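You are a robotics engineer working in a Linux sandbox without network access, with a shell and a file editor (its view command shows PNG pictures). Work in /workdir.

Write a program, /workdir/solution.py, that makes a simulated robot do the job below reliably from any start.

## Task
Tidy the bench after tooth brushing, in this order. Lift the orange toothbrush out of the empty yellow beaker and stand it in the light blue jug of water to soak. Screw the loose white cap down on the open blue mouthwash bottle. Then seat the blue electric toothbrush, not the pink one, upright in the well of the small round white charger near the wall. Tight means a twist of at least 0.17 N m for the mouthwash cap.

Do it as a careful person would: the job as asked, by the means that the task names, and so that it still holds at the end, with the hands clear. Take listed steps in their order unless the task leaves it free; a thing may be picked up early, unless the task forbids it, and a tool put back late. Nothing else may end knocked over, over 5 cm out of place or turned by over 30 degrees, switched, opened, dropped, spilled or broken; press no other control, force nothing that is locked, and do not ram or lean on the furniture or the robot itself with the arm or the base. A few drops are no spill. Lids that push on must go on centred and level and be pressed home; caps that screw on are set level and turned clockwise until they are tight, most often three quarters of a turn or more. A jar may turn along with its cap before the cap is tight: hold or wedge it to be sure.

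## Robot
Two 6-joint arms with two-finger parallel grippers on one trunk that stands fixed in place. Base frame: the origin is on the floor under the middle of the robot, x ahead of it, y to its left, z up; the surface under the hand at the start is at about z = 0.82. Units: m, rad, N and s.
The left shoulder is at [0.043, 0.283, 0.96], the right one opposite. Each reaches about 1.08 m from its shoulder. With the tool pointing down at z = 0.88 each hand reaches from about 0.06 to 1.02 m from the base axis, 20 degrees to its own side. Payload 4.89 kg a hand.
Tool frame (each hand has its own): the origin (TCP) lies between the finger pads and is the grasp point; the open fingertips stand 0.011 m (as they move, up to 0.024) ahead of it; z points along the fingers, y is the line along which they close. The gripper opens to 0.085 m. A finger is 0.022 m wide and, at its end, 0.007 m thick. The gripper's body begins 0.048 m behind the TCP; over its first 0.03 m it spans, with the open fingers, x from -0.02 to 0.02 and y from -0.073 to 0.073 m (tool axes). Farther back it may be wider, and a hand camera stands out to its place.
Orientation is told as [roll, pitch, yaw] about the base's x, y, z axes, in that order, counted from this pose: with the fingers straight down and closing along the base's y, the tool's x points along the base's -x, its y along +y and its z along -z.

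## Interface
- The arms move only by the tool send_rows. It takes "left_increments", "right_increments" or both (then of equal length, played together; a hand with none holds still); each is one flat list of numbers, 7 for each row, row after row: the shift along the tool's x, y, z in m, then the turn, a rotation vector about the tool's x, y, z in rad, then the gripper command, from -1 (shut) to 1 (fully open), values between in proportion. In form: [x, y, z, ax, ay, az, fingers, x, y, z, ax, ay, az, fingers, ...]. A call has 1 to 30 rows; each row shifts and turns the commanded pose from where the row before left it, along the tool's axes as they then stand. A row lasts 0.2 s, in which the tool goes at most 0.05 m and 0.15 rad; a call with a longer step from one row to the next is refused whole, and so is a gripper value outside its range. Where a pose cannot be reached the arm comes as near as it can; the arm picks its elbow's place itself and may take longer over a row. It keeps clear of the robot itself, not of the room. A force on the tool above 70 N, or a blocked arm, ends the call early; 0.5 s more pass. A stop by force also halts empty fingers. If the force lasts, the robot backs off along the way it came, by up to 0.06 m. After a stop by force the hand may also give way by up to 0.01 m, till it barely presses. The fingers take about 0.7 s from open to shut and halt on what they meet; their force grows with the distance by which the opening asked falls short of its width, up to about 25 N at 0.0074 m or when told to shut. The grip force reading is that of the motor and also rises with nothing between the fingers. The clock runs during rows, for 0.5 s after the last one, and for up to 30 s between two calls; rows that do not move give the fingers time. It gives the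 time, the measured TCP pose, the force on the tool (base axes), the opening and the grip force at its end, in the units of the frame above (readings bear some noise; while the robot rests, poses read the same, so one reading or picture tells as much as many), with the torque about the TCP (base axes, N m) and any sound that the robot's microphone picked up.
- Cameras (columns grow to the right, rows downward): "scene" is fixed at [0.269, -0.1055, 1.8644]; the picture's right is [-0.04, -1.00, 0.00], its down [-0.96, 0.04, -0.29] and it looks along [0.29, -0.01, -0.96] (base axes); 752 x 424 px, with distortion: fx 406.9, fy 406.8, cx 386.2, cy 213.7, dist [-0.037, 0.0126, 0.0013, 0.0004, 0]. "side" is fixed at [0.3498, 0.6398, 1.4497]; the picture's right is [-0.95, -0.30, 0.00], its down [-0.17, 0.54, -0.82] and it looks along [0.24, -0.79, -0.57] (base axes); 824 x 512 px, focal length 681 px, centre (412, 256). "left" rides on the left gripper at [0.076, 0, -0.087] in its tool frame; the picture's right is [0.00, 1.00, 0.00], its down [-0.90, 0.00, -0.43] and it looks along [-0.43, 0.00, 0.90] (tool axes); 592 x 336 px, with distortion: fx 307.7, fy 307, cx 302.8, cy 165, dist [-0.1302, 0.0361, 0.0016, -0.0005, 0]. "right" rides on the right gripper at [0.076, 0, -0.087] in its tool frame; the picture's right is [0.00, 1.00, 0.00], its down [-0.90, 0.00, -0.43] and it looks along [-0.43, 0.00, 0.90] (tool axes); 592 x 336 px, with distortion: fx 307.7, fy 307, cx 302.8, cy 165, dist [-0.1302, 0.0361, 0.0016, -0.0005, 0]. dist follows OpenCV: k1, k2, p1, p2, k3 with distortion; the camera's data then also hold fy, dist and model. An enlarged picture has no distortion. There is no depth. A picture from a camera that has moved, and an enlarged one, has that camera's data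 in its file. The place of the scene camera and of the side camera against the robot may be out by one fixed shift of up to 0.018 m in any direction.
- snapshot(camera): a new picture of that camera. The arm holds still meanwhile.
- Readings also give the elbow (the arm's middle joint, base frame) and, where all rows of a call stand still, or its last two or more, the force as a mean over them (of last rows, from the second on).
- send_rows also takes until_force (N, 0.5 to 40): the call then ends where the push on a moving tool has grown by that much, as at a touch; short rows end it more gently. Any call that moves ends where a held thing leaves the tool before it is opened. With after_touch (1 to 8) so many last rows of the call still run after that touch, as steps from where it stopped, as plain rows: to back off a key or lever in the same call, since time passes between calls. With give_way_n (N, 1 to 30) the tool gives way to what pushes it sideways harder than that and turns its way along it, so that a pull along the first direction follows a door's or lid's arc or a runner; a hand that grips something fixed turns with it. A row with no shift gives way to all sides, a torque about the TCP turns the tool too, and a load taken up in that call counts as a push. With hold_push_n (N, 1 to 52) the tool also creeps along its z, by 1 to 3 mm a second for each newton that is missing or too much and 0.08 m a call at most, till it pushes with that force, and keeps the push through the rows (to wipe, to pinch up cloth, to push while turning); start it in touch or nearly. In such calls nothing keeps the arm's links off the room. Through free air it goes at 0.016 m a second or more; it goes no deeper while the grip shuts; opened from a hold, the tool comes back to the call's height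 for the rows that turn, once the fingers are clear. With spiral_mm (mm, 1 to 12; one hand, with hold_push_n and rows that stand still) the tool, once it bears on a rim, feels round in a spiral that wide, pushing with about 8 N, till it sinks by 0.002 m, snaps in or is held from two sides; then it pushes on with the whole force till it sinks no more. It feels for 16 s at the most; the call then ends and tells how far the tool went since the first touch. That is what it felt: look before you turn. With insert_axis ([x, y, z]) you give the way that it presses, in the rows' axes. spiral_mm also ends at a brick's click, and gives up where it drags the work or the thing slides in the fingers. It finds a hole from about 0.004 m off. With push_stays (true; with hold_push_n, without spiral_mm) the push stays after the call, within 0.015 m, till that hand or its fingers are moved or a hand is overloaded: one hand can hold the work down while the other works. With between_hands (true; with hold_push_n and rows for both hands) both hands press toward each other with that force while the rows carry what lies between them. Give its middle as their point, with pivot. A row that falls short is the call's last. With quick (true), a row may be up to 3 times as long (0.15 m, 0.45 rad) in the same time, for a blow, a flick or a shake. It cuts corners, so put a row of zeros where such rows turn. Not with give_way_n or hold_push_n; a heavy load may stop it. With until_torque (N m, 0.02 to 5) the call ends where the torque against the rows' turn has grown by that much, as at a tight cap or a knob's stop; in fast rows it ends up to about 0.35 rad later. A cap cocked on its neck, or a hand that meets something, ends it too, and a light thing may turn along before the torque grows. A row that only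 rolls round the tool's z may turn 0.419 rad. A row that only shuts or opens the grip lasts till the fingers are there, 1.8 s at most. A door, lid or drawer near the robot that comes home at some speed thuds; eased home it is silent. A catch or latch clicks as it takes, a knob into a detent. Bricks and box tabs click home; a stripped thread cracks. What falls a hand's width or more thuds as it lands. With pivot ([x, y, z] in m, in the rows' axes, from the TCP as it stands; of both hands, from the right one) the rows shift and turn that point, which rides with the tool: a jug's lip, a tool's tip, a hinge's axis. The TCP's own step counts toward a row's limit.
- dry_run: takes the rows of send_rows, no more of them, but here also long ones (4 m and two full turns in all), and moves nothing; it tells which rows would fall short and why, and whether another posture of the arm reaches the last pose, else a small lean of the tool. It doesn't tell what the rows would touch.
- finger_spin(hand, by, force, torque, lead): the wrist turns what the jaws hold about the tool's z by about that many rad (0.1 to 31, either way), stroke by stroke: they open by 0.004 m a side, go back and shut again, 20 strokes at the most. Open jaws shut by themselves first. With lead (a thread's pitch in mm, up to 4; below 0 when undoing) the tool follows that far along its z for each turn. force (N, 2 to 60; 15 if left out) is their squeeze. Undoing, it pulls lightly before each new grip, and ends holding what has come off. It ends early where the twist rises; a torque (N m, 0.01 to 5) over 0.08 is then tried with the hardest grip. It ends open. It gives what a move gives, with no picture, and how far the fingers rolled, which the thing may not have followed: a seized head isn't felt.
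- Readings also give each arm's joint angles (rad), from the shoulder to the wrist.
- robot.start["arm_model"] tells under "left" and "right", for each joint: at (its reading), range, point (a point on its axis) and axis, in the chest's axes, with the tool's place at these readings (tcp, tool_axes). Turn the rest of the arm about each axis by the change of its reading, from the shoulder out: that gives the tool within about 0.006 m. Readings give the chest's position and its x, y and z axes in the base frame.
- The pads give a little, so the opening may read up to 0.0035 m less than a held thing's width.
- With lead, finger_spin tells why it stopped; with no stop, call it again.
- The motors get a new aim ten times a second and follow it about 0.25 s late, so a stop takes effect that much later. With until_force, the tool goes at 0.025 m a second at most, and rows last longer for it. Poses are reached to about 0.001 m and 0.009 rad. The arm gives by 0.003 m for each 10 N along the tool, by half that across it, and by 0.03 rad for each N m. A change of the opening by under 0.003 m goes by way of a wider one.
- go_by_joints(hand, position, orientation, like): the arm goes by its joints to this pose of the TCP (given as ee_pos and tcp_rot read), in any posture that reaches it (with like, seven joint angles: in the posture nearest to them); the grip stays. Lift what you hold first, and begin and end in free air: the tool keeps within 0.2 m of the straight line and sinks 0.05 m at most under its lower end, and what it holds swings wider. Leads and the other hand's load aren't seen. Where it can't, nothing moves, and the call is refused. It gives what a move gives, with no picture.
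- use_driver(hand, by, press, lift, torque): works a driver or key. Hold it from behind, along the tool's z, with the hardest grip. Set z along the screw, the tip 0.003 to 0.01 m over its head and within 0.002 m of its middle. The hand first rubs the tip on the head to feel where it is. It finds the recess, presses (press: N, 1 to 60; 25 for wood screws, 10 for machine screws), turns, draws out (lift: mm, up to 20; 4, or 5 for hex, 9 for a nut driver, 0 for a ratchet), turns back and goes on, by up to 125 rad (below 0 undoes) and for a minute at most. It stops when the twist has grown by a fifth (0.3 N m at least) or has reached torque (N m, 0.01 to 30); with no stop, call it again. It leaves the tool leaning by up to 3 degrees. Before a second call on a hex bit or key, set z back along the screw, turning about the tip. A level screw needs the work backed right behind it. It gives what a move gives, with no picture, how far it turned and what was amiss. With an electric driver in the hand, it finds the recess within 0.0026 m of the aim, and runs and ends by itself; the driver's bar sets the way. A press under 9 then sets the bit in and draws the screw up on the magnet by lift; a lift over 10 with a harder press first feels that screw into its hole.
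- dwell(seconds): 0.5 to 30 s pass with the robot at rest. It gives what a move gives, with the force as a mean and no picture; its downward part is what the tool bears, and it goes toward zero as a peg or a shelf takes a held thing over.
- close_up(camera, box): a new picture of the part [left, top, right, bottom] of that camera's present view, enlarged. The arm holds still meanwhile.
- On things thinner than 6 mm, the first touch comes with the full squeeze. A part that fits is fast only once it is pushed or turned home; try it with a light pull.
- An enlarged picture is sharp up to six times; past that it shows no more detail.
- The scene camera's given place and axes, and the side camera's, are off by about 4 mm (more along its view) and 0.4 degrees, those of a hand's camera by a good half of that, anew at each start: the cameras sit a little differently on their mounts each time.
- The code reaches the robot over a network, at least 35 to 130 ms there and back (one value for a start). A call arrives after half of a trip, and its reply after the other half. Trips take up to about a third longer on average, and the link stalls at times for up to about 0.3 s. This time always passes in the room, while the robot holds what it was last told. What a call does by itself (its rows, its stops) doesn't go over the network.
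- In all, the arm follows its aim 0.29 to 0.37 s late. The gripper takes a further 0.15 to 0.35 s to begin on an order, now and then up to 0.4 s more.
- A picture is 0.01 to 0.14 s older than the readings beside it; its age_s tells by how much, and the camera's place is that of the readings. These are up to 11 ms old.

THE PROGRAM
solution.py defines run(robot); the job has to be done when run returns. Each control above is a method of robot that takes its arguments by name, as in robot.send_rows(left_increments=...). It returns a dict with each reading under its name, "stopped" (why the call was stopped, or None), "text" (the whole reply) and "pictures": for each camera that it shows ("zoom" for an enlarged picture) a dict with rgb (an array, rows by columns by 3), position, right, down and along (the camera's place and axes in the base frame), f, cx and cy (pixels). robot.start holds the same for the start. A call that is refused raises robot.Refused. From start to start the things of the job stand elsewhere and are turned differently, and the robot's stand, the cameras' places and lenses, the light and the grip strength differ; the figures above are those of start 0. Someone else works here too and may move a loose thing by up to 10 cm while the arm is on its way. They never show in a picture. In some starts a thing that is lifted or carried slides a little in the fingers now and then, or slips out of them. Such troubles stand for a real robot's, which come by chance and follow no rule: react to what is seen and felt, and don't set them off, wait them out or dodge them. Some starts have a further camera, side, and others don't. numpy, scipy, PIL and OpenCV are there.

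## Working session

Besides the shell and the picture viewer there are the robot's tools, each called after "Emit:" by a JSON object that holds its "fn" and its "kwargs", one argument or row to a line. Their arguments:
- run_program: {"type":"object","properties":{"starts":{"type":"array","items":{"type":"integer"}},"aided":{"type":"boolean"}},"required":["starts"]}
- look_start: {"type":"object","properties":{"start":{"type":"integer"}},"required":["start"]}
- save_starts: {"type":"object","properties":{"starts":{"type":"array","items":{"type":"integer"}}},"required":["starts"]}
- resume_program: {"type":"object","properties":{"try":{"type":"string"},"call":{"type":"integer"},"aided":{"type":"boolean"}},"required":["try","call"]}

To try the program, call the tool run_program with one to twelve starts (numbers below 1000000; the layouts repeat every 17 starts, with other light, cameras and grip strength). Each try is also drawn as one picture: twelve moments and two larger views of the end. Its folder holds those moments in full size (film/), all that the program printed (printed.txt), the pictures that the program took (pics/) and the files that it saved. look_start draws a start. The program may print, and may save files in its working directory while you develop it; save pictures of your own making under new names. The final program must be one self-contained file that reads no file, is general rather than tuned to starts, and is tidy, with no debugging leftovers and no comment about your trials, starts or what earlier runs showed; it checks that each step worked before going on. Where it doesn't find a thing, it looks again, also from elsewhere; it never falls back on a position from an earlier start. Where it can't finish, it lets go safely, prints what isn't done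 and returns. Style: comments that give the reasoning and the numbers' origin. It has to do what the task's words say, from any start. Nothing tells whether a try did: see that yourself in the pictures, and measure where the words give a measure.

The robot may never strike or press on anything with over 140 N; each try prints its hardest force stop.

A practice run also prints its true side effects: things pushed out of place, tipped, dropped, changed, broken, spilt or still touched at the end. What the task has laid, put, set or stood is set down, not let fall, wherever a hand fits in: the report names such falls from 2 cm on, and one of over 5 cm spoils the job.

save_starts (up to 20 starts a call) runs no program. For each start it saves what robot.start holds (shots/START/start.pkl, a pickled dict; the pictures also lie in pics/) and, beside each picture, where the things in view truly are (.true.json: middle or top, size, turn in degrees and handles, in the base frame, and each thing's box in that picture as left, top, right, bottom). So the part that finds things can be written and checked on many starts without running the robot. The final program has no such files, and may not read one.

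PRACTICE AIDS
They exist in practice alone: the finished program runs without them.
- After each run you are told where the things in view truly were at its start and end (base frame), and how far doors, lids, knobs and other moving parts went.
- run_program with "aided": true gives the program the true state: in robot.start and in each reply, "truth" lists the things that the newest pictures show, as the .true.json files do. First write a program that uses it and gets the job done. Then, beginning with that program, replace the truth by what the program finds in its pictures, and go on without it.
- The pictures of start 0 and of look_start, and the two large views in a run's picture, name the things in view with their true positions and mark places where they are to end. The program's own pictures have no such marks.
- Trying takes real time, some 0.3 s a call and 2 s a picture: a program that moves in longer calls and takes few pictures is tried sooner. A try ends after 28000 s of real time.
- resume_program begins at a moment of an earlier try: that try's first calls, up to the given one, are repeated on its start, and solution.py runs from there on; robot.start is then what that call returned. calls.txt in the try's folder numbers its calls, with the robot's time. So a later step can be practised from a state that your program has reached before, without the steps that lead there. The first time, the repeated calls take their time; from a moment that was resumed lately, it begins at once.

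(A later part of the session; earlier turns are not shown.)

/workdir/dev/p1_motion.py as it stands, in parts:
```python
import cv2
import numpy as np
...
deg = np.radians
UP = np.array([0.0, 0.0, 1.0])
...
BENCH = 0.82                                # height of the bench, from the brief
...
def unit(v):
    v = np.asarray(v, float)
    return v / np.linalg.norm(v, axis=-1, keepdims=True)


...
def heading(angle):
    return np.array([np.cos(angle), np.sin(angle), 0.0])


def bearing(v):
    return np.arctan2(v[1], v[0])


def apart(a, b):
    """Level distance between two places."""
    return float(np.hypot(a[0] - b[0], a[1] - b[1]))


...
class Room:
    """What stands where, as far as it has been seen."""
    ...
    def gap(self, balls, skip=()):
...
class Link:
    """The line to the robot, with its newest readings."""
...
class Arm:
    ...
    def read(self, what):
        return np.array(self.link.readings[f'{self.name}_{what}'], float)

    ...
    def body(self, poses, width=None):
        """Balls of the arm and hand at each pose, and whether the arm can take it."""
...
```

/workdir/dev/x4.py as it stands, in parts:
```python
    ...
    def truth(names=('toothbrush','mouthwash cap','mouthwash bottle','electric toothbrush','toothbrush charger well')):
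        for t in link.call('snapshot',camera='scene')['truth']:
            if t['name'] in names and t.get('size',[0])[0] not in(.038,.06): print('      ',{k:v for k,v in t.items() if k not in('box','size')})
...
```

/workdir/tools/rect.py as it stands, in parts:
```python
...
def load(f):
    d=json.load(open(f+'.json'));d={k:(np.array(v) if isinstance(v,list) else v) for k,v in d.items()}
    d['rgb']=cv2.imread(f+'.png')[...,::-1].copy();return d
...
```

Emit:
{"fn": "run_program", "kwargs": {
  "starts": [0,4,15],
  "aided": true
}}

```text
start 0: the program ran to its end; ended at 62 s after 60 calls; force stops 0; side effects: none; picture: runs/008_start0/film.png
truly, at the start (base frame, m): toothbrush middle [0.45, -0.072, 0.918], turned -90.0 degrees; mouthwash bottle middle [0.536, 0.096, 0.874], turned -167.0 degrees; electric toothbrush middle [0.72, 0.2, 0.941], turned -90.0 degrees; toothbrush charger well top [0.823, 0.167, 0.834], turned -73.0 degrees; mouthwash cap middle [0.605, 0.22, 0.982], turned -90.0 degrees; hand soap pump middle [0.604, 0.1, 0.975], slid to -0.0 (shut 0.0, open 0.012); mouthwash bottle middle [0.605, 0.22, 0.904], turned -90.0 degrees; toothbrush key middle [0.703, 0.2, 0.92], slid to -0.0 (shut 0.0, open 0.003); toothbrush key middle [0.703, 0.135, 0.92], slid to -0.0 (shut 0.0, open 0.003); hand soap bottle middle [0.615, 0.1, 0.886], turned -90.0 degrees; lipstick cap middle [0.59, -0.42, 0.871], turned -90.0 degrees; wax pot middle [0.64, -0.222, 0.864], turned -110.0 degrees; electric toothbrush middle [0.72, 0.135, 0.941], turned -90.0 degrees; makeup mirror head middle [0.878, -0.37, 1.03], turned to -0.0 degrees (shut 0.0, open 35.0); makeup sponge middle [0.605, -0.35, 0.834]; face cream lid middle [0.73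, -0.37, 0.866], turned -90.0 degrees
truly, at the end (base frame, m): toothbrush middle [0.45, -0.072, 0.918], turned -90.0 degrees; mouthwash bottle middle [0.536, 0.096, 0.874], turned -167.0 degrees; electric toothbrush middle [0.72, 0.2, 0.941], turned -90.0 degrees; toothbrush charger well top [0.823, 0.167, 0.834], turned -73.0 degrees; steamer nozzle middle [0.911, 0.305, 1.056], turned to -0.0 degrees (shut 0.0, open 45.0); mouthwash cap middle [0.605, 0.22, 0.982], turned -90.0 degrees; water jug middle [0.439, -0.427, 0.895], turned -67.0 degrees; toothbrush key middle [0.703, 0.2, 0.92], slid to -0.0 (shut 0.0, open 0.003); mouthwash bottle middle [0.605, 0.22, 0.904], turned -90.0 degrees; UV start key middle [0.792, 0.455, 0.865], slid to -0.0 (shut 0.0, open 0.003); hand soap pump middle [0.604, 0.1, 0.975], slid to -0.0 (shut 0.0, open 0.012); UV steriliser lid middle [0.874, 0.505, 0.898], turned to -0.0 degrees (shut 0.0, open 100.0); toothbrush key middle [0.703, 0.135, 0.92], slid to -0.0 (shut 0.0, open 0.003); towel tongs middle [0.572, -0.605, 0.828], turned -90.0 degrees; comb middle [0.715, 0.46, 0.822], turned -82.0 degrees; facial steamer middle [0.869, 0.305, 0.927], turned -90.0 degrees
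truly, parts that move: hand soap pump slides from 0 (shut) to 12 (open) mm: -0 at the start, -0 to -0 on the way, -0 at the end; toothbrush key slides from 0 (shut) to 3 (open) mm: -0 at the start, -0 to -0 on the way, -0 at the end; makeup mirror head turns from 0 (shut) to 35 (open) degrees: -0 at the start, -0 to -0 on the way, -0 at the end; wax warmer dial turns from 0 (shut) to 180 (open) degrees: 0 at the start, 0 to 0 on the way, 0 at the end; sprung arm of the tongs turns from 0 (shut) to 12 (open) degrees: 12 at the start, 12 to 12 on the way, 12 at the end; nail lamp key slides from 0 (shut) to 3 (open) mm: -0 at the start, -0 to -0 on the way, -0 at the end; steamer nozzle turns from 0 (shut) to 45 (open) degrees: -0 at the start, -0 to -0 on the way, -0 at the end; steamer switch turns from -9 (shut) to 9 (open) degrees: -9 at the start, -9 to -9 on the way, -9 at the end
   left travel to [0.35 0.6  1.2 ] [0. 0.] gap 0.09 legs 1 t 0.0
   right travel to [ 0.35 -0.6   1.2 ] [0. 0.] gap 0.09 legs 1 t 19.8

start 4: the program ran to its end; ended at 66 s after 60 calls; force stops 0; side effects: none; picture: runs/008_start4/film.png
truly, at the start (base frame, m): toothbrush middle [0.5, -0.122, 0.918], turned -90.0 degrees; mouthwash bottle middle [0.511, 0.353, 0.874], turned -131.0 degrees; electric toothbrush middle [0.77, 0.15, 0.941], turned -90.0 degrees; toothbrush charger well top [0.859, 0.125, 0.834], turned -67.0 degrees; mouthwash cap middle [0.655, 0.17, 0.982], turned -90.0 degrees; hand soap pump middle [0.654, 0.05, 0.975], slid to -0.0 (shut 0.0, open 0.012); nail polish cap middle [0.65, -0.1, 0.858], turned -90.0 degrees; mouthwash bottle middle [0.655, 0.17, 0.904], turned -90.0 degrees; beaker middle [0.5, -0.12, 0.865], turned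 -90.0 degrees; toothbrush key middle [0.753, 0.15, 0.92], slid to -0.0 (shut 0.0, open 0.003); nail polish bottle middle [0.65, -0.1, 0.837], turned -90.0 degrees; gel nail tip middle [0.74, -0.083, 0.849], turned -90.0 degrees; wax pot middle [0.69, -0.272, 0.864], turned -110.0 degrees; hand soap bottle middle [0.665, 0.05, 0.886], turned -90.0 degrees; gel nail tip middle [0.74, -0.064, 0.849], turned -90.0 degrees; gel nail tip middle [0.74, -0.045, 0.849], turned -90.0 degrees
truly, at the end (base frame, m): toothbrush middle [0.5, -0.122, 0.918], turned -90.0 degrees; mouthwash bottle middle [0.511, 0.353, 0.874], turned -131.0 degrees; electric toothbrush middle [0.77, 0.15, 0.941], turned -90.0 degrees; toothbrush charger well top [0.859, 0.125, 0.834], turned -67.0 degrees; mouthwash cap middle [0.655, 0.17, 0.982], turned -90.0 degrees; water jug middle [0.422, -0.459, 0.895], turned -55.0 degrees; steamer nozzle middle [0.961, 0.255, 1.056], turned to -0.0 degrees (shut 0.0, open 45.0); toothbrush key middle [0.753, 0.15, 0.92], slid to -0.0 (shut 0.0, open 0.003); UV start key middle [0.842, 0.405, 0.865], slid to -0.0 (shut 0.0, open 0.003); mouthwash bottle middle [0.655, 0.17, 0.904], turned -90.0 degrees; folded glasses middle [0.65, 0.52, 0.841], turned -85.0 degrees; UV steriliser lid middle [0.924, 0.455, 0.898], turned to -0.0 degrees (shut 0.0, open 100.0); comb middle [0.765, 0.41, 0.822], turned -82.0 degrees; hand soap pump middle [0.654, 0.05, 0.975], slid to -0.0 (shut 0.0, open 0.012)
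truly, parts that move: hand soap pump slides from 0 (shut) to 12 (open) mm: -0 at the start, -0 to -0 on the way, -0 at the end; toothbrush key slides from 0 (shut) to 3 (open) mm: -0 at the start, -0 to -0 on the way, -0 at the end; hand cream flip lid turns from 0 (shut) to 150 (open) degrees: -0 at the start, -0 to -0 on the way, -0 at the end; sun cream flip lid turns from 0 (shut) to 150 (open) degrees: -0 at the start, -0 to -0 on the way, -0 at the end; steamer nozzle turns from 0 (shut) to 45 (open) degrees: -0 at the start, -0 to -0 on the way, -0 at the end; UV start key slides from 0 (shut) to 3 (open) mm: -0 at the start, -0 to -0 on the way, -0 at the end; UV steriliser lid turns from 0 (shut) to 100 (open) degrees: -0 at the start, -0 to -0 on the way, -0 at the end
   left travel to [0.35 0.6  1.2 ] [0. 0.] gap 0.09 legs 1 t 0.0
   right travel to [ 0.35 -0.6   1.2 ] [0. 0.] gap 0.09 legs 1 t 21.4

start 15: the program ran to its end; ended at 64 s after 60 calls; force stops 0; side effects: none; picture: runs/008_start15/film.png
truly, at the start (base frame, m): toothbrush middle [0.5, -0.072, 0.918], turned -90.0 degrees; mouthwash bottle middle [0.531, 0.423, 0.874], turned 110.0 degrees; electric toothbrush middle [0.77, 0.2, 0.941], turned -90.0 degrees; toothbrush charger well top [0.909, 0.179, 0.834], turned 124.0 degrees; beaker middle [0.5, -0.07, 0.865], turned -90.0 degrees; nail polish cap middle [0.65, -0.05, 0.858], turned -90.0 degrees; mouthwash cap middle [0.655, 0.22, 0.982], turned -90.0 degrees; hand soap pump middle [0.654, 0.1, 0.975], slid to -0.0 (shut 0.0, open 0.012); nail polish bottle middle [0.65, -0.05, 0.837], turned -90.0 degrees; wax pot middle [0.69, -0.222, 0.864], turned -110.0 degrees; gel nail tip middle [0.74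, -0.033, 0.849], turned -90.0 degrees; gel nail tip middle [0.74, -0.014, 0.849], turned -90.0 degrees; hand soap bottle middle [0.665, 0.1, 0.886], turned -90.0 degrees; mouthwash bottle middle [0.655, 0.22, 0.904], turned -90.0 degrees; gel nail tip middle [0.74, 0.005, 0.849], turned -90.0 degrees; mouthwash cap middle [0.47, 0.08, 0.829], turned -90.0 degrees
truly, at the end (base frame, m): toothbrush middle [0.5, -0.072, 0.918], turned -90.0 degrees; mouthwash bottle middle [0.531, 0.423, 0.874], turned 110.0 degrees; electric toothbrush middle [0.77, 0.2, 0.941], turned -90.0 degrees; toothbrush charger well top [0.909, 0.179, 0.834], turned 124.0 degrees; mouthwash cap middle [0.655, 0.22, 0.982], turned -90.0 degrees; face wash flip lid middle [1.019, 0.345, 1.273], turned to -0.0 degrees (shut 0.0, open 150.0); face cream jar middle [1.023, 0.425, 1.293], turned -76.0 degrees; water jug middle [0.465, -0.457, 0.895], turned -19.0 degrees; face cream lid middle [1.023, 0.425, 1.314], turned -76.0 degrees; face wash tube middle [1.019, 0.345, 1.345], turned -97.0 degrees; steamer nozzle middle [0.961, 0.305, 1.056], turned to -0.0 degrees (shut 0.0, open 45.0); face cream jar middle [1.02, 0.515, 1.293], turned -97.0 degrees; face cream lid middle [1.02, 0.515, 1.314], turned -97.0 degrees; body lotion bottle middle [1.022, 0.269, 1.346], turned -83.0 degrees; toothbrush key middle [0.753, 0.2, 0.92], slid to -0.0 (shut 0.0, open 0.003); mouthwash bottle middle [0.655, 0.22, 0.904], turned -90.0 degrees
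truly, parts that move: hand soap pump slides from 0 (shut) to 12 (open) mm: -0 at the start, -0 to -0 on the way, -0 at the end; toothbrush key slides from 0 (shut) to 3 (open) mm: -0 at the start, -0 to -0 on the way, -0 at the end; sun cream flip lid turns from 0 (shut) to 150 (open) degrees: -0 at the start, -0 to -0 on the way, -0 at the end; hand cream flip lid turns from 0 (shut) to 150 (open) degrees: -0 at the start, -0 to -0 on the way, -0 at the end; steamer nozzle turns from 0 (shut) to 45 (open) degrees: -0 at the start, -0 to -0 on the way, -0 at the end; face wash flip lid turns from 0 (shut) to 150 (open) degrees: -0 at the start, -0 to -0 on the way, -0 at the end
   left travel to [0.35 0.6  1.2 ] [0. 0.] gap 0.082 legs 1 t 0.0
   right travel to [ 0.35 -0.6   1.2 ] [0. 0.] gap 0.09 legs 1 t 20.4
```

```bash
cd /workdir; ls runs/008_start0 runs/008_start0/pics | head -20; python3 - <<'E'
import pickle,numpy as np,cv2
L=pickle.load(open('runs/008_start15/log.pkl','rb'))[1:]
idx=[0,2,4,5,6,7,11,15,18,19,22,26]
ims=[L[i][2]['rgb'][...,::-1] for i in idx]
m=np.vstack([np.hstack(ims[i:i+3]) for i in range(0,12,3)])
cv2.imwrite('out/m.png',m)
for s in (0,4,15):
    L=pickle.load(open(f'runs/008_start{s}/log.pkl','rb'))[1:]
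    print(s,[(k,L[0][2][k],L[10][2][k]) for k in('f','cx','cy')],[int(np.median(l[2]['rgb'][60:160,200:400,1])) for l in L])
E
```

```text
runs/008_start0:
calls.txt
film
film.png
log.pkl
pics
printed.txt
solution.py

runs/008_start0/pics:
000_left.json
000_left.png
000_right.json
000_right.png
000_scene.json
000_scene.png
000_side.json
000_side.png
004_right.json
004_right.png
0 [('f', 307.7, 307.7), ('cx', 302.8, 302.8), ('cy', 165.0, 165.0)] [185, 213, 214, 210, 213, 229, 205, 206, 217, 232, 220, 235, 217, 244, 229, 233, 222, 227, 248, 229, 181, 185, 196, 177, 162, 163, 157, 165, 174]
4 [('f', 307.7, 307.7), ('cx', 302.8, 302.8), ('cy', 165.0, 165.0)] [181, 207, 207, 203, 211, 212, 210, 216, 214, 190, 199, 230, 213, 215, 206, 211, 222, 209, 207, 213, 162, 163, 149, 153, 160, 160, 154, 181, 159]
15 [('f', 307.7, 307.7), ('cx', 302.8, 302.8), ('cy', 165.0, 165.0)] [167, 171, 165, 186, 157, 183, 174, 162, 167, 176, 171, 191, 192, 182, 170, 170, 164, 169, 188, 178, 132, 120, 132, 125, 129, 121, 133, 133, 136]
```

View /workdir/out/m.png

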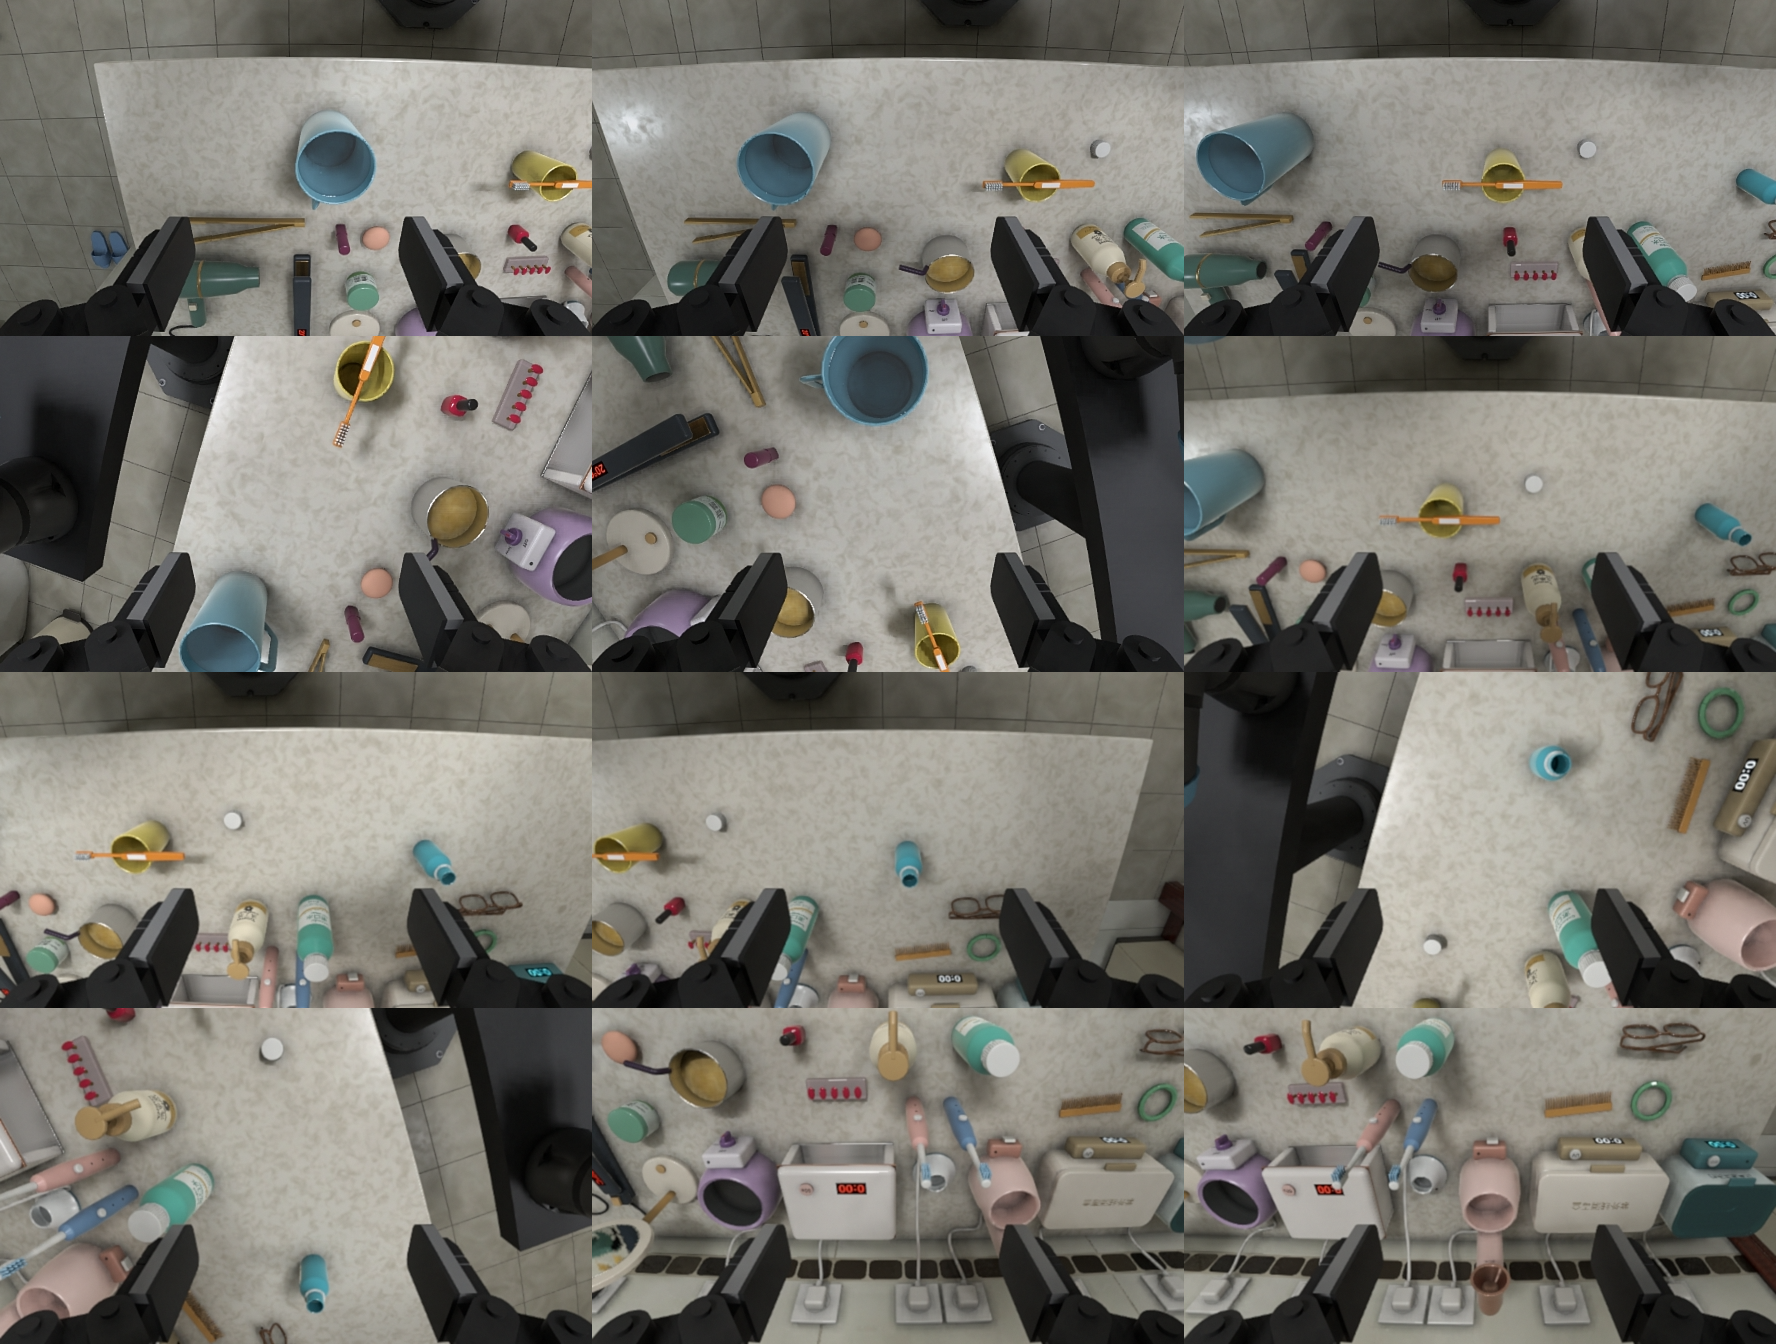

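```bash
cd /workdir; cat > dev/p2_vision.py <<'E'


# ---------------------------------------------------------------------------
# Pictures. Only the hand cameras are used: they go where the view is clear,
# and the robot can measure their mounting error itself.
# ---------------------------------------------------------------------------
def blur(image, sigma):
    return cv2.GaussianBlur(image, (0, 0), sigma)


class View:
    """One picture without its distortion, and where it was taken from."""

    def __init__(self, picture, arm, robot_balls):
        self.arm = arm
        self.stated = (np.array(picture['position'], float),
                       np.column_stack([picture['right'], picture['down'], picture['along']]))
        # The stated centre counts from the picture's corner, OpenCV's from the first pixel's middle.
        self.lens = np.array([[picture['f'], 0, picture['cx'] - 0.5],
                              [0, picture.get('fy', picture['f']), picture['cy'] - 0.5], [0, 0, 1]])
        self.rgb = np.asarray(picture['rgb'], np.float32)[..., :3]
        if picture.get('dist') is not None:
            self.rgb = cv2.undistort(self.rgb, self.lens, np.array(picture['dist'], float))
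        self.grey = np.log(self.rgb.mean(2) + 8)         # in logs, edges look alike in any light
        self.clear = np.ones_like(self.grey)             # 0 where the robot hides the room
        self.clear[:2], self.clear[-2:], self.clear[:, :2], self.clear[:, -2:] = 0, 0, 0, 0
        for ball, depth in zip(robot_balls, self.local(robot_balls[:, :3])[:, 2]):
            if depth > ball[3] + 0.01:
                centre = self.pixels(ball[:3]).clip(-9999, 9999).astype(int)
                cv2.circle(self.clear, tuple(centre.tolist()), int(1.15 * self.lens[0, 0] * ball[3] / depth), 0, -1)

    def frame(self, mount=None):
        (position, axes), mount = self.stated, self.arm.mount if mount is None else mount
        return position + axes @ mount[:3], axes @ Rotation.from_rotvec(mount[3:]).as_matrix()

    @property
    def position(self):
        return self.frame()[0]

    def local(self, points):
        position, axes = self.frame()
        return (np.asarray(points) - position) @ axes

    def pixels(self, points):
        seen = self.local(points) @ self.lens.T
        return seen[..., :2] / np.maximum(seen[..., 2:], 1e-6)

    def rays(self, pixels, mount=None):
        pixels = np.asarray(pixels, float)
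        flat = np.concatenate([pixels, np.ones_like(pixels[..., :1])], -1)
        return flat @ np.linalg.inv(self.lens).T @ self.frame(mount)[1].T

    def at_height(self, pixels, height, mount=None):
        position, rays = self.frame(mount)[0], self.rays(pixels, mount)
        return position + rays * ((height - position[2]) / rays[..., 2])[..., None]

    def on(self, grid, image):
        """The image as it lies on a plane in the room."""
        position, axes = self.frame()
        warp = self.lens @ axes.T @ np.column_stack([grid.across, grid.down, grid.corner - position])
        return cv2.warpPerspective(image, warp, grid.size, flags=cv2.INTER_LINEAR | cv2.WARP_INVERSE_MAP)


class Grid:
    """A raster of square cells on a plane; by default level, columns along x and rows along y."""

    def __init__(self, middle, extent, cell, across=(1, 0, 0), down=(0, 1, 0)):
        self.cell, self.across, self.down = cell, cell * np.array(across, float), cell * np.array(down, float)
        self.size = tuple(2 * int(round(e / cell)) + 1 for e in np.broadcast_to(extent, 2))
        self.corner = np.asarray(middle, float) - self.size[0] // 2 * self.across - self.size[1] // 2 * self.down

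    def point(self, row, column):
        return self.corner + np.multiply.outer(row, self.down) + np.multiply.outer(column, self.across)


def peak(score):
    """Row and column of the highest score, to a fraction of a cell, and that score."""
    index = np.array(np.unravel_index(np.argmax(score), score.shape))
    best, fine = float(score[tuple(index)]), index.astype(float)
    for axis, step in enumerate(np.eye(2, dtype=int)):
        if 0 < index[axis] < score.shape[axis] - 1:
            before, after = score[tuple(index - step)], score[tuple(index + step)]
            fine[axis] += (after - before) / (2 * (2 * best - before - after) + 1e-12)
    return (*fine, best)


def calibrate(views):
    """The camera's shift and turn off its stated place, from the bench's marbling.

    The stated place is some 2 mm and 0.25 degrees off. Views with the hand turned
    different ways then disagree on where a patch of bench lies; the true mount is
    the one that makes them agree.
    """
    grid, half, slack = Grid([0.5, np.mean([v.position[1] for v in views]), BENCH], (0.25, 0.45), 0.001), 20, 10
    plans = []
    for view in views:
        grey, clear = view.on(grid, view.grey), view.on(grid, view.clear)
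        marbling = blur(grey, 1.2) - blur(grey, 7)
        # Marbling is faint. Strong contrast belongs to things, which stand off the plane.
        spoilt = ((np.abs(marbling) > 0.12) | (clear < 1)).astype(np.uint8)
        plans.append((marbling, cv2.dilate(spoilt, np.ones((2 * half + 5,) * 2, np.uint8))))
    matches, edge = [], half + slack
    for (a, (first, spoilt_a)), (b, (second, spoilt_b)) in itertools.combinations(zip(views, plans), 2):
        spots = []
        for r, c in itertools.product(range(edge, grid.size[1] - edge, 30), range(edge, grid.size[0] - edge, 30)):
            if not (spoilt_a[r, c] or spoilt_b[r, c]):
                row, column, score = peak(cv2.matchTemplate(second[r - edge:r + edge, c - edge:c + edge],
                                                            first[r - half:r + half, c - half:c + half],
                                                            cv2.TM_CCOEFF_NORMED))
                if score > 0.6:
                    spots.append([grid.point(r, c), grid.point(r + row - slack, c + column - slack)])
        if spots:
            matches.append((a, a.pixels(np.array(spots)[:, 0]), b, b.pixels(np.array(spots)[:, 1])))
    spread = np.array([0.0025] * 3 + [deg(0.25)] * 3 + [0.001])     # the last is the bench's height

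    def misfit(unknown):
        mount, height = (unknown * spread)[:6], BENCH + unknown[6] * spread[6]
        gaps = [(a.at_height(in_a, height, mount) - b.at_height(in_b, height, mount))[:, :2].ravel() / 0.001
                for a, in_a, b, in_b in matches]
        return np.concatenate([*gaps, unknown])
    fit = least_squares(misfit, np.zeros(7), loss='soft_l1')
    #DBG
    print('   calibrate', sum(len(m[1]) for m in matches), (fit.x * spread * 1000).round(1), np.median(np.abs(fit.fun)).round(2))
    #END
    return (fit.x * spread)[:6]
E
sed -i 's/^import cv2$/import itertools\n\nimport cv2/' dev/p1_motion.py
cat > tools/off.py <<'E'
import pickle,sys,time,re
src=''.join(open(f'/workdir/dev/{n}.py').read() for n in('p1_motion','p2_vision'))
exec(compile(src,'dev','exec'))
np.set_printoptions(precision=4,suppress=True,linewidth=160)
def survey_views(run):
    log=pickle.load(open(f'/workdir/runs/{run}/log.pkl','rb'))
    class Rb: start=log[0][1]
    link=Link(Rb);room=Room();L,R=Arm('left',link,room),Arm('right',link,room);L.other,R.other=R,L
    A={'left':L,'right':R};out=[];truth={}
    for tag,h,pic,rd,tr in log[1:]:
        link.readings=rd
        v=View(pic,A[h],np.vstack([a.body(a.pose)[0][0] for a in(L,R)]));v.tag=tag;out.append(v)
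        for t in tr or []: truth[t['name'],tuple(np.round(t.get('centre',t.get('top',[0,0,0])),2))]=t
    return out,L,R,truth
E
cat > /tmp/t1.py <<'E'
exec(open('/workdir/tools/off.py').read())
for run in('008_start0','008_start4','008_start15'):
    V,L,R,T=survey_views(run)
    for a in(L,R):
        vs=[v for v in V if v.arm is a and v.tag=='cal'];fr=[v for v in V if v.arm is a and v.tag=='front']
        t=time.time();calibrate(vs+fr[1:-1:(4 if a is L else 2)]);a.mount=calibrate(vs+fr[::(2 if a is L else 1)]);print(time.time()-t)
v=V[12];cv2.imwrite('/workdir/out/a.png',(v.rgb*(.5+.5*v.clear[...,None])+60*(1-v.clear[...,None])*np.array([1,0,0]))[...,::-1])
E
python3 /tmp/t1.py
```

```text
   calibrate 1379 [ 0.3 -0.4  1.3 -0.4  0.1  2.5 -2.7] 0.2
   calibrate 4218 [ 0.3 -0.4  1.7 -0.2  0.3  3.3 -2.9] 0.2
5.251759767532349
   calibrate 499 [ 2.   1.3 -1.5  2.8  2.4  7.2 -0.6] 0.09
   calibrate 2069 [ 2.1  0.9 -1.   2.2  2.3  7.6 -1.3] 0.16
3.1485235691070557
   calibrate 1291 [ 1.9 -0.8  5.6  1.5 -1.8 -1.   0.1] 0.14
   calibrate 4018 [ 2.1 -0.6  5.   1.8 -2.1 -1.4  0.1] 0.16
5.464616537094116
   calibrate 527 [-0.7  0.2 -2.2  0.2 -0.1  0.6  0.8] 0.15
   calibrate 2075 [ 0.1  0.1 -3.5 -0.  -1.7  1.5  1.1] 0.19
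1.9147238731384277
   calibrate 1296 [ 0.2 -1.3  0.5 -0.2 -1.1  1.6  0.9] 0.13
   calibrate 3910 [ 0.2 -1.7  1.  -0.3 -1.1  1.5 -0.3] 0.14
3.590637683868408
   calibrate 530 [ 2.2 -1.6 -3.   0.8  3.   1.2  1.2] 0.1
   calibrate 2057 [ 2.3 -1.8 -2.6  0.5  2.8  0.7  0.9] 0.11
1.9988937377929688[ WARN:0@24.810] global loadsave.cpp:1063 imwrite_ Unsupported depth image for selected encoder is fallbacked to CV_8U.
```

View /workdir/out/a.png

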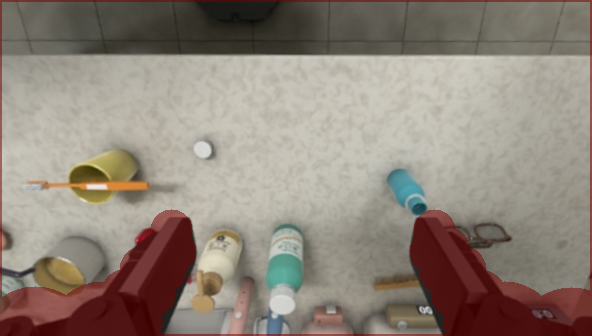

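```bash
cd /workdir; python3 - <<'E'
s=open('dev/p2_vision.py').read()
s=s.replace("""int(1.15 * self.lens[0, 0] * ball[3] / depth), 0, -1)""","""int(self.lens[0, 0] * (ball[3] + 0.003) / depth), 0, -1)""")
old=s[s.index("    spread = np.array([0.0025]"):]
new='''    spread = np.array([0.0025] * 3 + [deg(0.25)] * 3)

    def misfit(unknown):
        gaps = [a.at_height(in_a, BENCH, unknown * spread) - b.at_height(in_b, BENCH, unknown * spread)
                for a, in_a, b, in_b in matches]
        return np.concatenate([*(gap[:, :2].ravel() / 0.002 for gap in gaps), unknown])
    fit = least_squares(misfit, np.zeros(6), loss='soft_l1', f_scale=0.5)
    #DBG
    print('   calibrate', sum(len(m[1]) for m in matches), (fit.x * spread * 1000).round(1), np.median(np.abs(fit.fun)).round(2))
    #END
    return fit.x * spread
'''
s=s.replace(old,new)
open('dev/p2_vision.py','w').write(s)
E
cat > /tmp/t2.py <<'E'
exec(open('/workdir/tools/off.py').read())
def stereo(a,b,cell=.0015,block=5,P1=8,P2=64,uq=15):
    base=b.position-a.position;u=unit([*base[:2],0]);H=a.position[2]-BENCH
    mid=a.at_height(a.lens[:2,2],BENCH)
    n=int(np.linalg.norm(base)*.31/(H-.31)/cell/16+1)*16
    g=Grid(mid-u*n*cell/2,(.55+n*cell/2,.4),cell,u,np.cross(UP,u))
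    ims=[]
    for v in(a,b):
        c=v.on(g,v.clear)
        lg=np.log(v.rgb+8);lg=lg-np.median(lg[v.clear>0],0)
        im=(v.on(g,lg)*90+170).clip(0,255).astype(np.uint8)
        im[c<1]=rng.integers(0,255,((c<1).sum(),3))
        ims.append((im,c))
    m=cv2.StereoSGBM_create(-4,n,block,P1*3*block**2//4,P2*3*block**2//4,disp12MaxDiff=1,uniquenessRatio=uq,speckleWindowSize=60,speckleRange=2,preFilterCap=31,mode=cv2.STEREO_SGBM_MODE_SGBM)
    d=m.compute(ims[0][0],ims[1][0])/16
    r,c=np.nonzero((d>-4)&(ims[0][1]>=1))
    dd=d[r,c];ok=ims[1][1][r,(c-dd).astype(int).clip(0,g.size[0]-1)]>=1
    r,c,dd=r[ok],c[ok],dd[ok]*cell
    P=a.position+(g.point(r,c)-a.position)*(np.linalg.norm(base)/(np.linalg.norm(base)+dd))[:,None]
    return P,ims[0][0],d
rng=np.random.default_rng(0)
def hmap(P,cell=.004):
    M=np.zeros((int(1.3/cell),int(.95/cell)),np.float32)
    i=((P[:,1]+.65)/cell).astype(int);j=((P[:,0]-.2)/cell).astype(int);ok=(i>=0)&(i<M.shape[0])&(j>=0)&(j<M.shape[1])
    np.maximum.at(M,(i[ok],j[ok]),P[ok,2]);return M
def show(M):
    im=cv2.applyColorMap(((M-.81)/.3*255).clip(0,255).astype(np.uint8),cv2.COLORMAP_TURBO);im[M==0]=90
    return cv2.resize(im.transpose(1,0,2),None,fx=2,fy=2,interpolation=cv2.INTER_NEAREST)
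if __name__=='__main__':
    V,L,R,T=survey_views('008_start15')
    for a in(L,R):
        vs=[v for v in V if v.arm is a and v.tag=='cal'];fr=[v for v in V if v.arm is a and v.tag=='front']
        a.mount=calibrate(vs+fr[1:-1:(4 if a is L else 2)])
    rows=[]
    for i,j in((10,11),(10,12),(23,24),(23,25)):
        t=time.time();P,im,d=stereo(V[i],V[j]);print(time.time()-t,im.shape)
        dv=cv2.applyColorMap((d*255/(d.max())).clip(0,255).astype(np.uint8),cv2.COLORMAP_TURBO);dv[d<=-4.5]=90
        rows.append(np.hstack([cv2.resize(x,(650,474)) for x in(im[...,::-1],dv)]+[show(hmap(P))]))
    cv2.imwrite('/workdir/out/a.png',np.vstack(rows))
E
python3 /tmp/t2.py
```

```text
   calibrate 1266 [ 0.2 -1.4  1.3  0.2 -1.1  1.6] 0.07
   calibrate 517 [ 2.2 -1.5 -1.8  1.6  3.   1. ] 0.06
0.2701146602630615 (535, 799, 3)
0.3660106658935547 (535, 847, 3)
0.2652451992034912 (535, 799, 3)
0.3150317668914795 (535, 847, 3)
```

View /workdir/out/a.png

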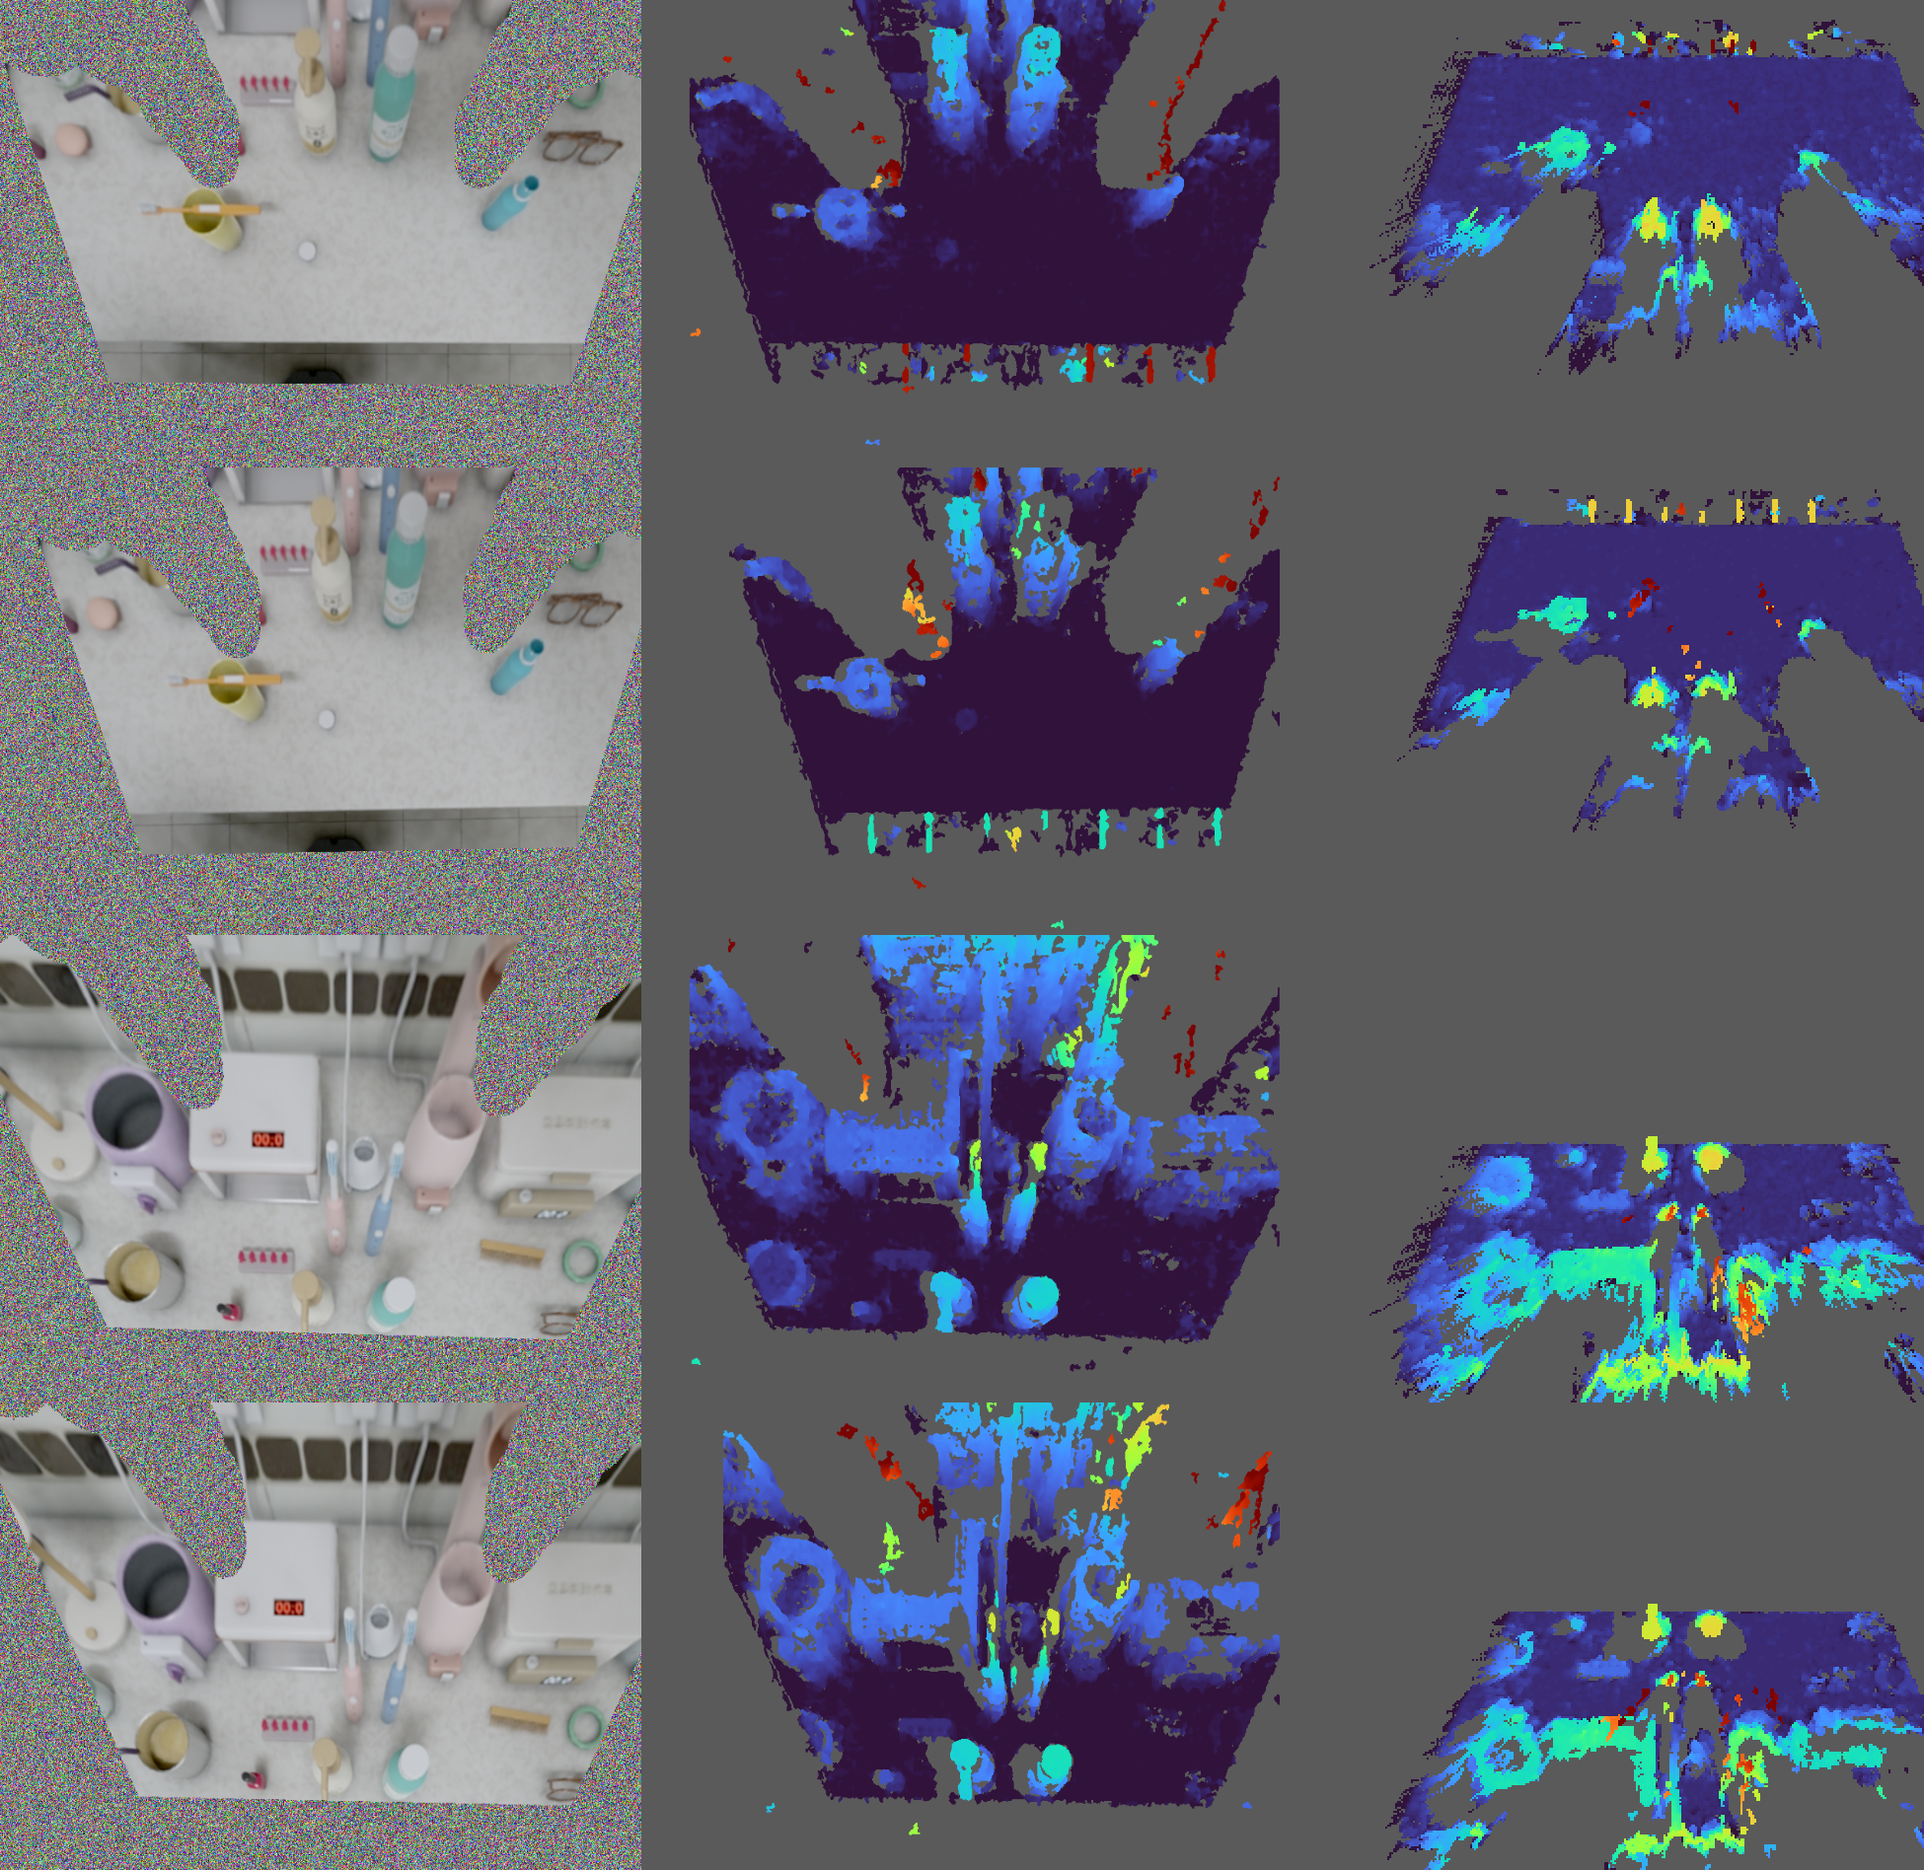

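```bash
cd /workdir; cat >> dev/p2_vision.py <<'E'


def stereo(a, b):
    """Heights of what view a shows, from a view b taken level beside it.

    Laid flat on the bench, the two pictures differ only where something stands
    off it: by base * h / (H - h) along the line between the cameras, H being their
    height. Returns the grid and a height for each cell, NaN where there is no match.
    """
    base, above, cell = apart(a.position, b.position), a.position[2] - BENCH, 0.0015
    along = heading(bearing(b.position - a.position))
    # Search from the floor up to 0.31 m above the bench.
    least, most = (int(base * h / (above - h) / cell) for h in (-BENCH - 0.1, 0.31))
    grid = Grid(a.at_height(a.lens[:2, 2], BENCH) - along * most * cell / 2, (0.55 + most * cell / 2, 0.45), cell,
                along, np.cross(UP, along))
    plans, clear = [], [view.on(grid, view.clear) >= 1 for view in (a, b)]
    for seed, view in enumerate((a, b)):
        logs = np.log(view.rgb + 8)
        plan = view.on(grid, logs - np.median(logs[view.clear > 0], 0)) * 90 + 170
        noise = np.random.default_rng(seed).integers(0, 255, plan.shape)    # hidden parts must match nothing
        plans.append(np.where(clear[seed][..., None], plan, noise).clip(0, 255).astype(np.uint8))
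    matcher = cv2.StereoSGBM_create(least, (most - least) // 16 * 16 + 16, 5, P1=150, P2=1200, disp12MaxDiff=1,
                                    preFilterCap=31, uniquenessRatio=15, speckleWindowSize=40, speckleRange=2)
    shift = matcher.compute(*plans) / 16
    rows, columns = np.indices(shift.shape)
    sound = (shift >= least) & clear[0] & clear[1][rows, (columns - shift).astype(int).clip(0, grid.size[0] - 1)]
    return grid, np.where(sound, BENCH + above * shift * cell / (base + shift * cell), np.nan).astype(np.float32)


def surface_points(row):
    """Points on whatever stands on the bench, from a row of views.

    One pair alone makes stray points. A point is kept where two pairs or more
    agree on it, and more agree than see through it to something lower.
    """
    pairs = [(a.position, *stereo(a, b)) for a, b in [*zip(row, row[1:]), *zip(row[1:], row)]]
    points = []
    for eye, grid, heights in pairs:
        rows, columns = np.nonzero(heights > BENCH + 0.009)
        points.append(eye + (grid.point(rows, columns) - eye) * ((eye[2] - heights[rows, columns]) / (eye[2] - BENCH))[:, None])
    points = np.vstack(points)
    points = points[np.unique((points / 0.003).astype(int) @ [1, 2000, 4000000], return_index=True)[1]]
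    agree, doubt = np.zeros((2, len(points)))
    for eye, grid, heights in pairs:
        flat = eye + (points - eye) * ((eye[2] - BENCH) / (eye[2] - points[:, 2:]))
        cells = [(flat - grid.corner) @ step / grid.cell ** 2 for step in (grid.down, grid.across)]
        highest = cv2.dilate(np.nan_to_num(heights, nan=-1), np.ones((3, 3), np.uint8))
        here, near = (map_coordinates(image, cells, order=0, cval=np.nan) for image in (heights, highest))
        agree += np.fmin(np.abs(here - points[:, 2]), np.abs(near - points[:, 2])) < 0.007
        doubt += np.isfinite(here) & (near < points[:, 2] - 0.012)
    return points[(agree >= 3) & (agree > doubt)]
E
cat > /tmp/t3.py <<'E'
__name__='x';exec(open('/tmp/t2.py').read().replace('def stereo','def stereo0'))
rows=[]
for run in('008_start0','008_start4','008_start15'):
    V,L,R,T=survey_views(run)
    for a in(L,R):
        vs=[v for v in V if v.arm is a and v.tag=='cal'];fr=[v for v in V if v.arm is a and v.tag=='front']
        a.mount=calibrate(vs+fr[1:-1:(4 if a is L else 2)])
    ims=[]
    for st in(1,2):
        t=time.time();P=np.vstack([surface_points(r) for r in(V[:5],V[7:18:st],V[20::st])]);print(len(P),time.time()-t)
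        ims.append(cv2.resize(show(hmap(P)),None,fx=1.4,fy=1.4,interpolation=cv2.INTER_NEAREST))
    rows.append(np.hstack(ims))
cv2.imwrite('/workdir/out/a.png',np.vstack(rows))
E
python3 /tmp/t3.py
```

```text
   calibrate 1371 [ 0.3 -0.2 -1.3 -1.5  0.1  2.5] 0.11
   calibrate 498 [ 2.1  1.2 -2.1  2.2  2.4  7.2] 0.04
359750 21.71685552597046
124257 14.549608707427979
   calibrate 1242 [ 1.9 -0.8  5.7  1.6 -1.8 -1. ] 0.07
   calibrate 519 [-0.7  0.2 -1.4  0.7 -0.1  0.6] 0.08
336401 22.926856756210327
119269 13.474189758300781
   calibrate 1266 [ 0.2 -1.4  1.3  0.2 -1.1  1.6] 0.07
   calibrate 517 [ 2.2 -1.5 -1.8  1.6  3.   1. ] 0.06
330280 20.697672128677368
111834 13.69344425201416
```

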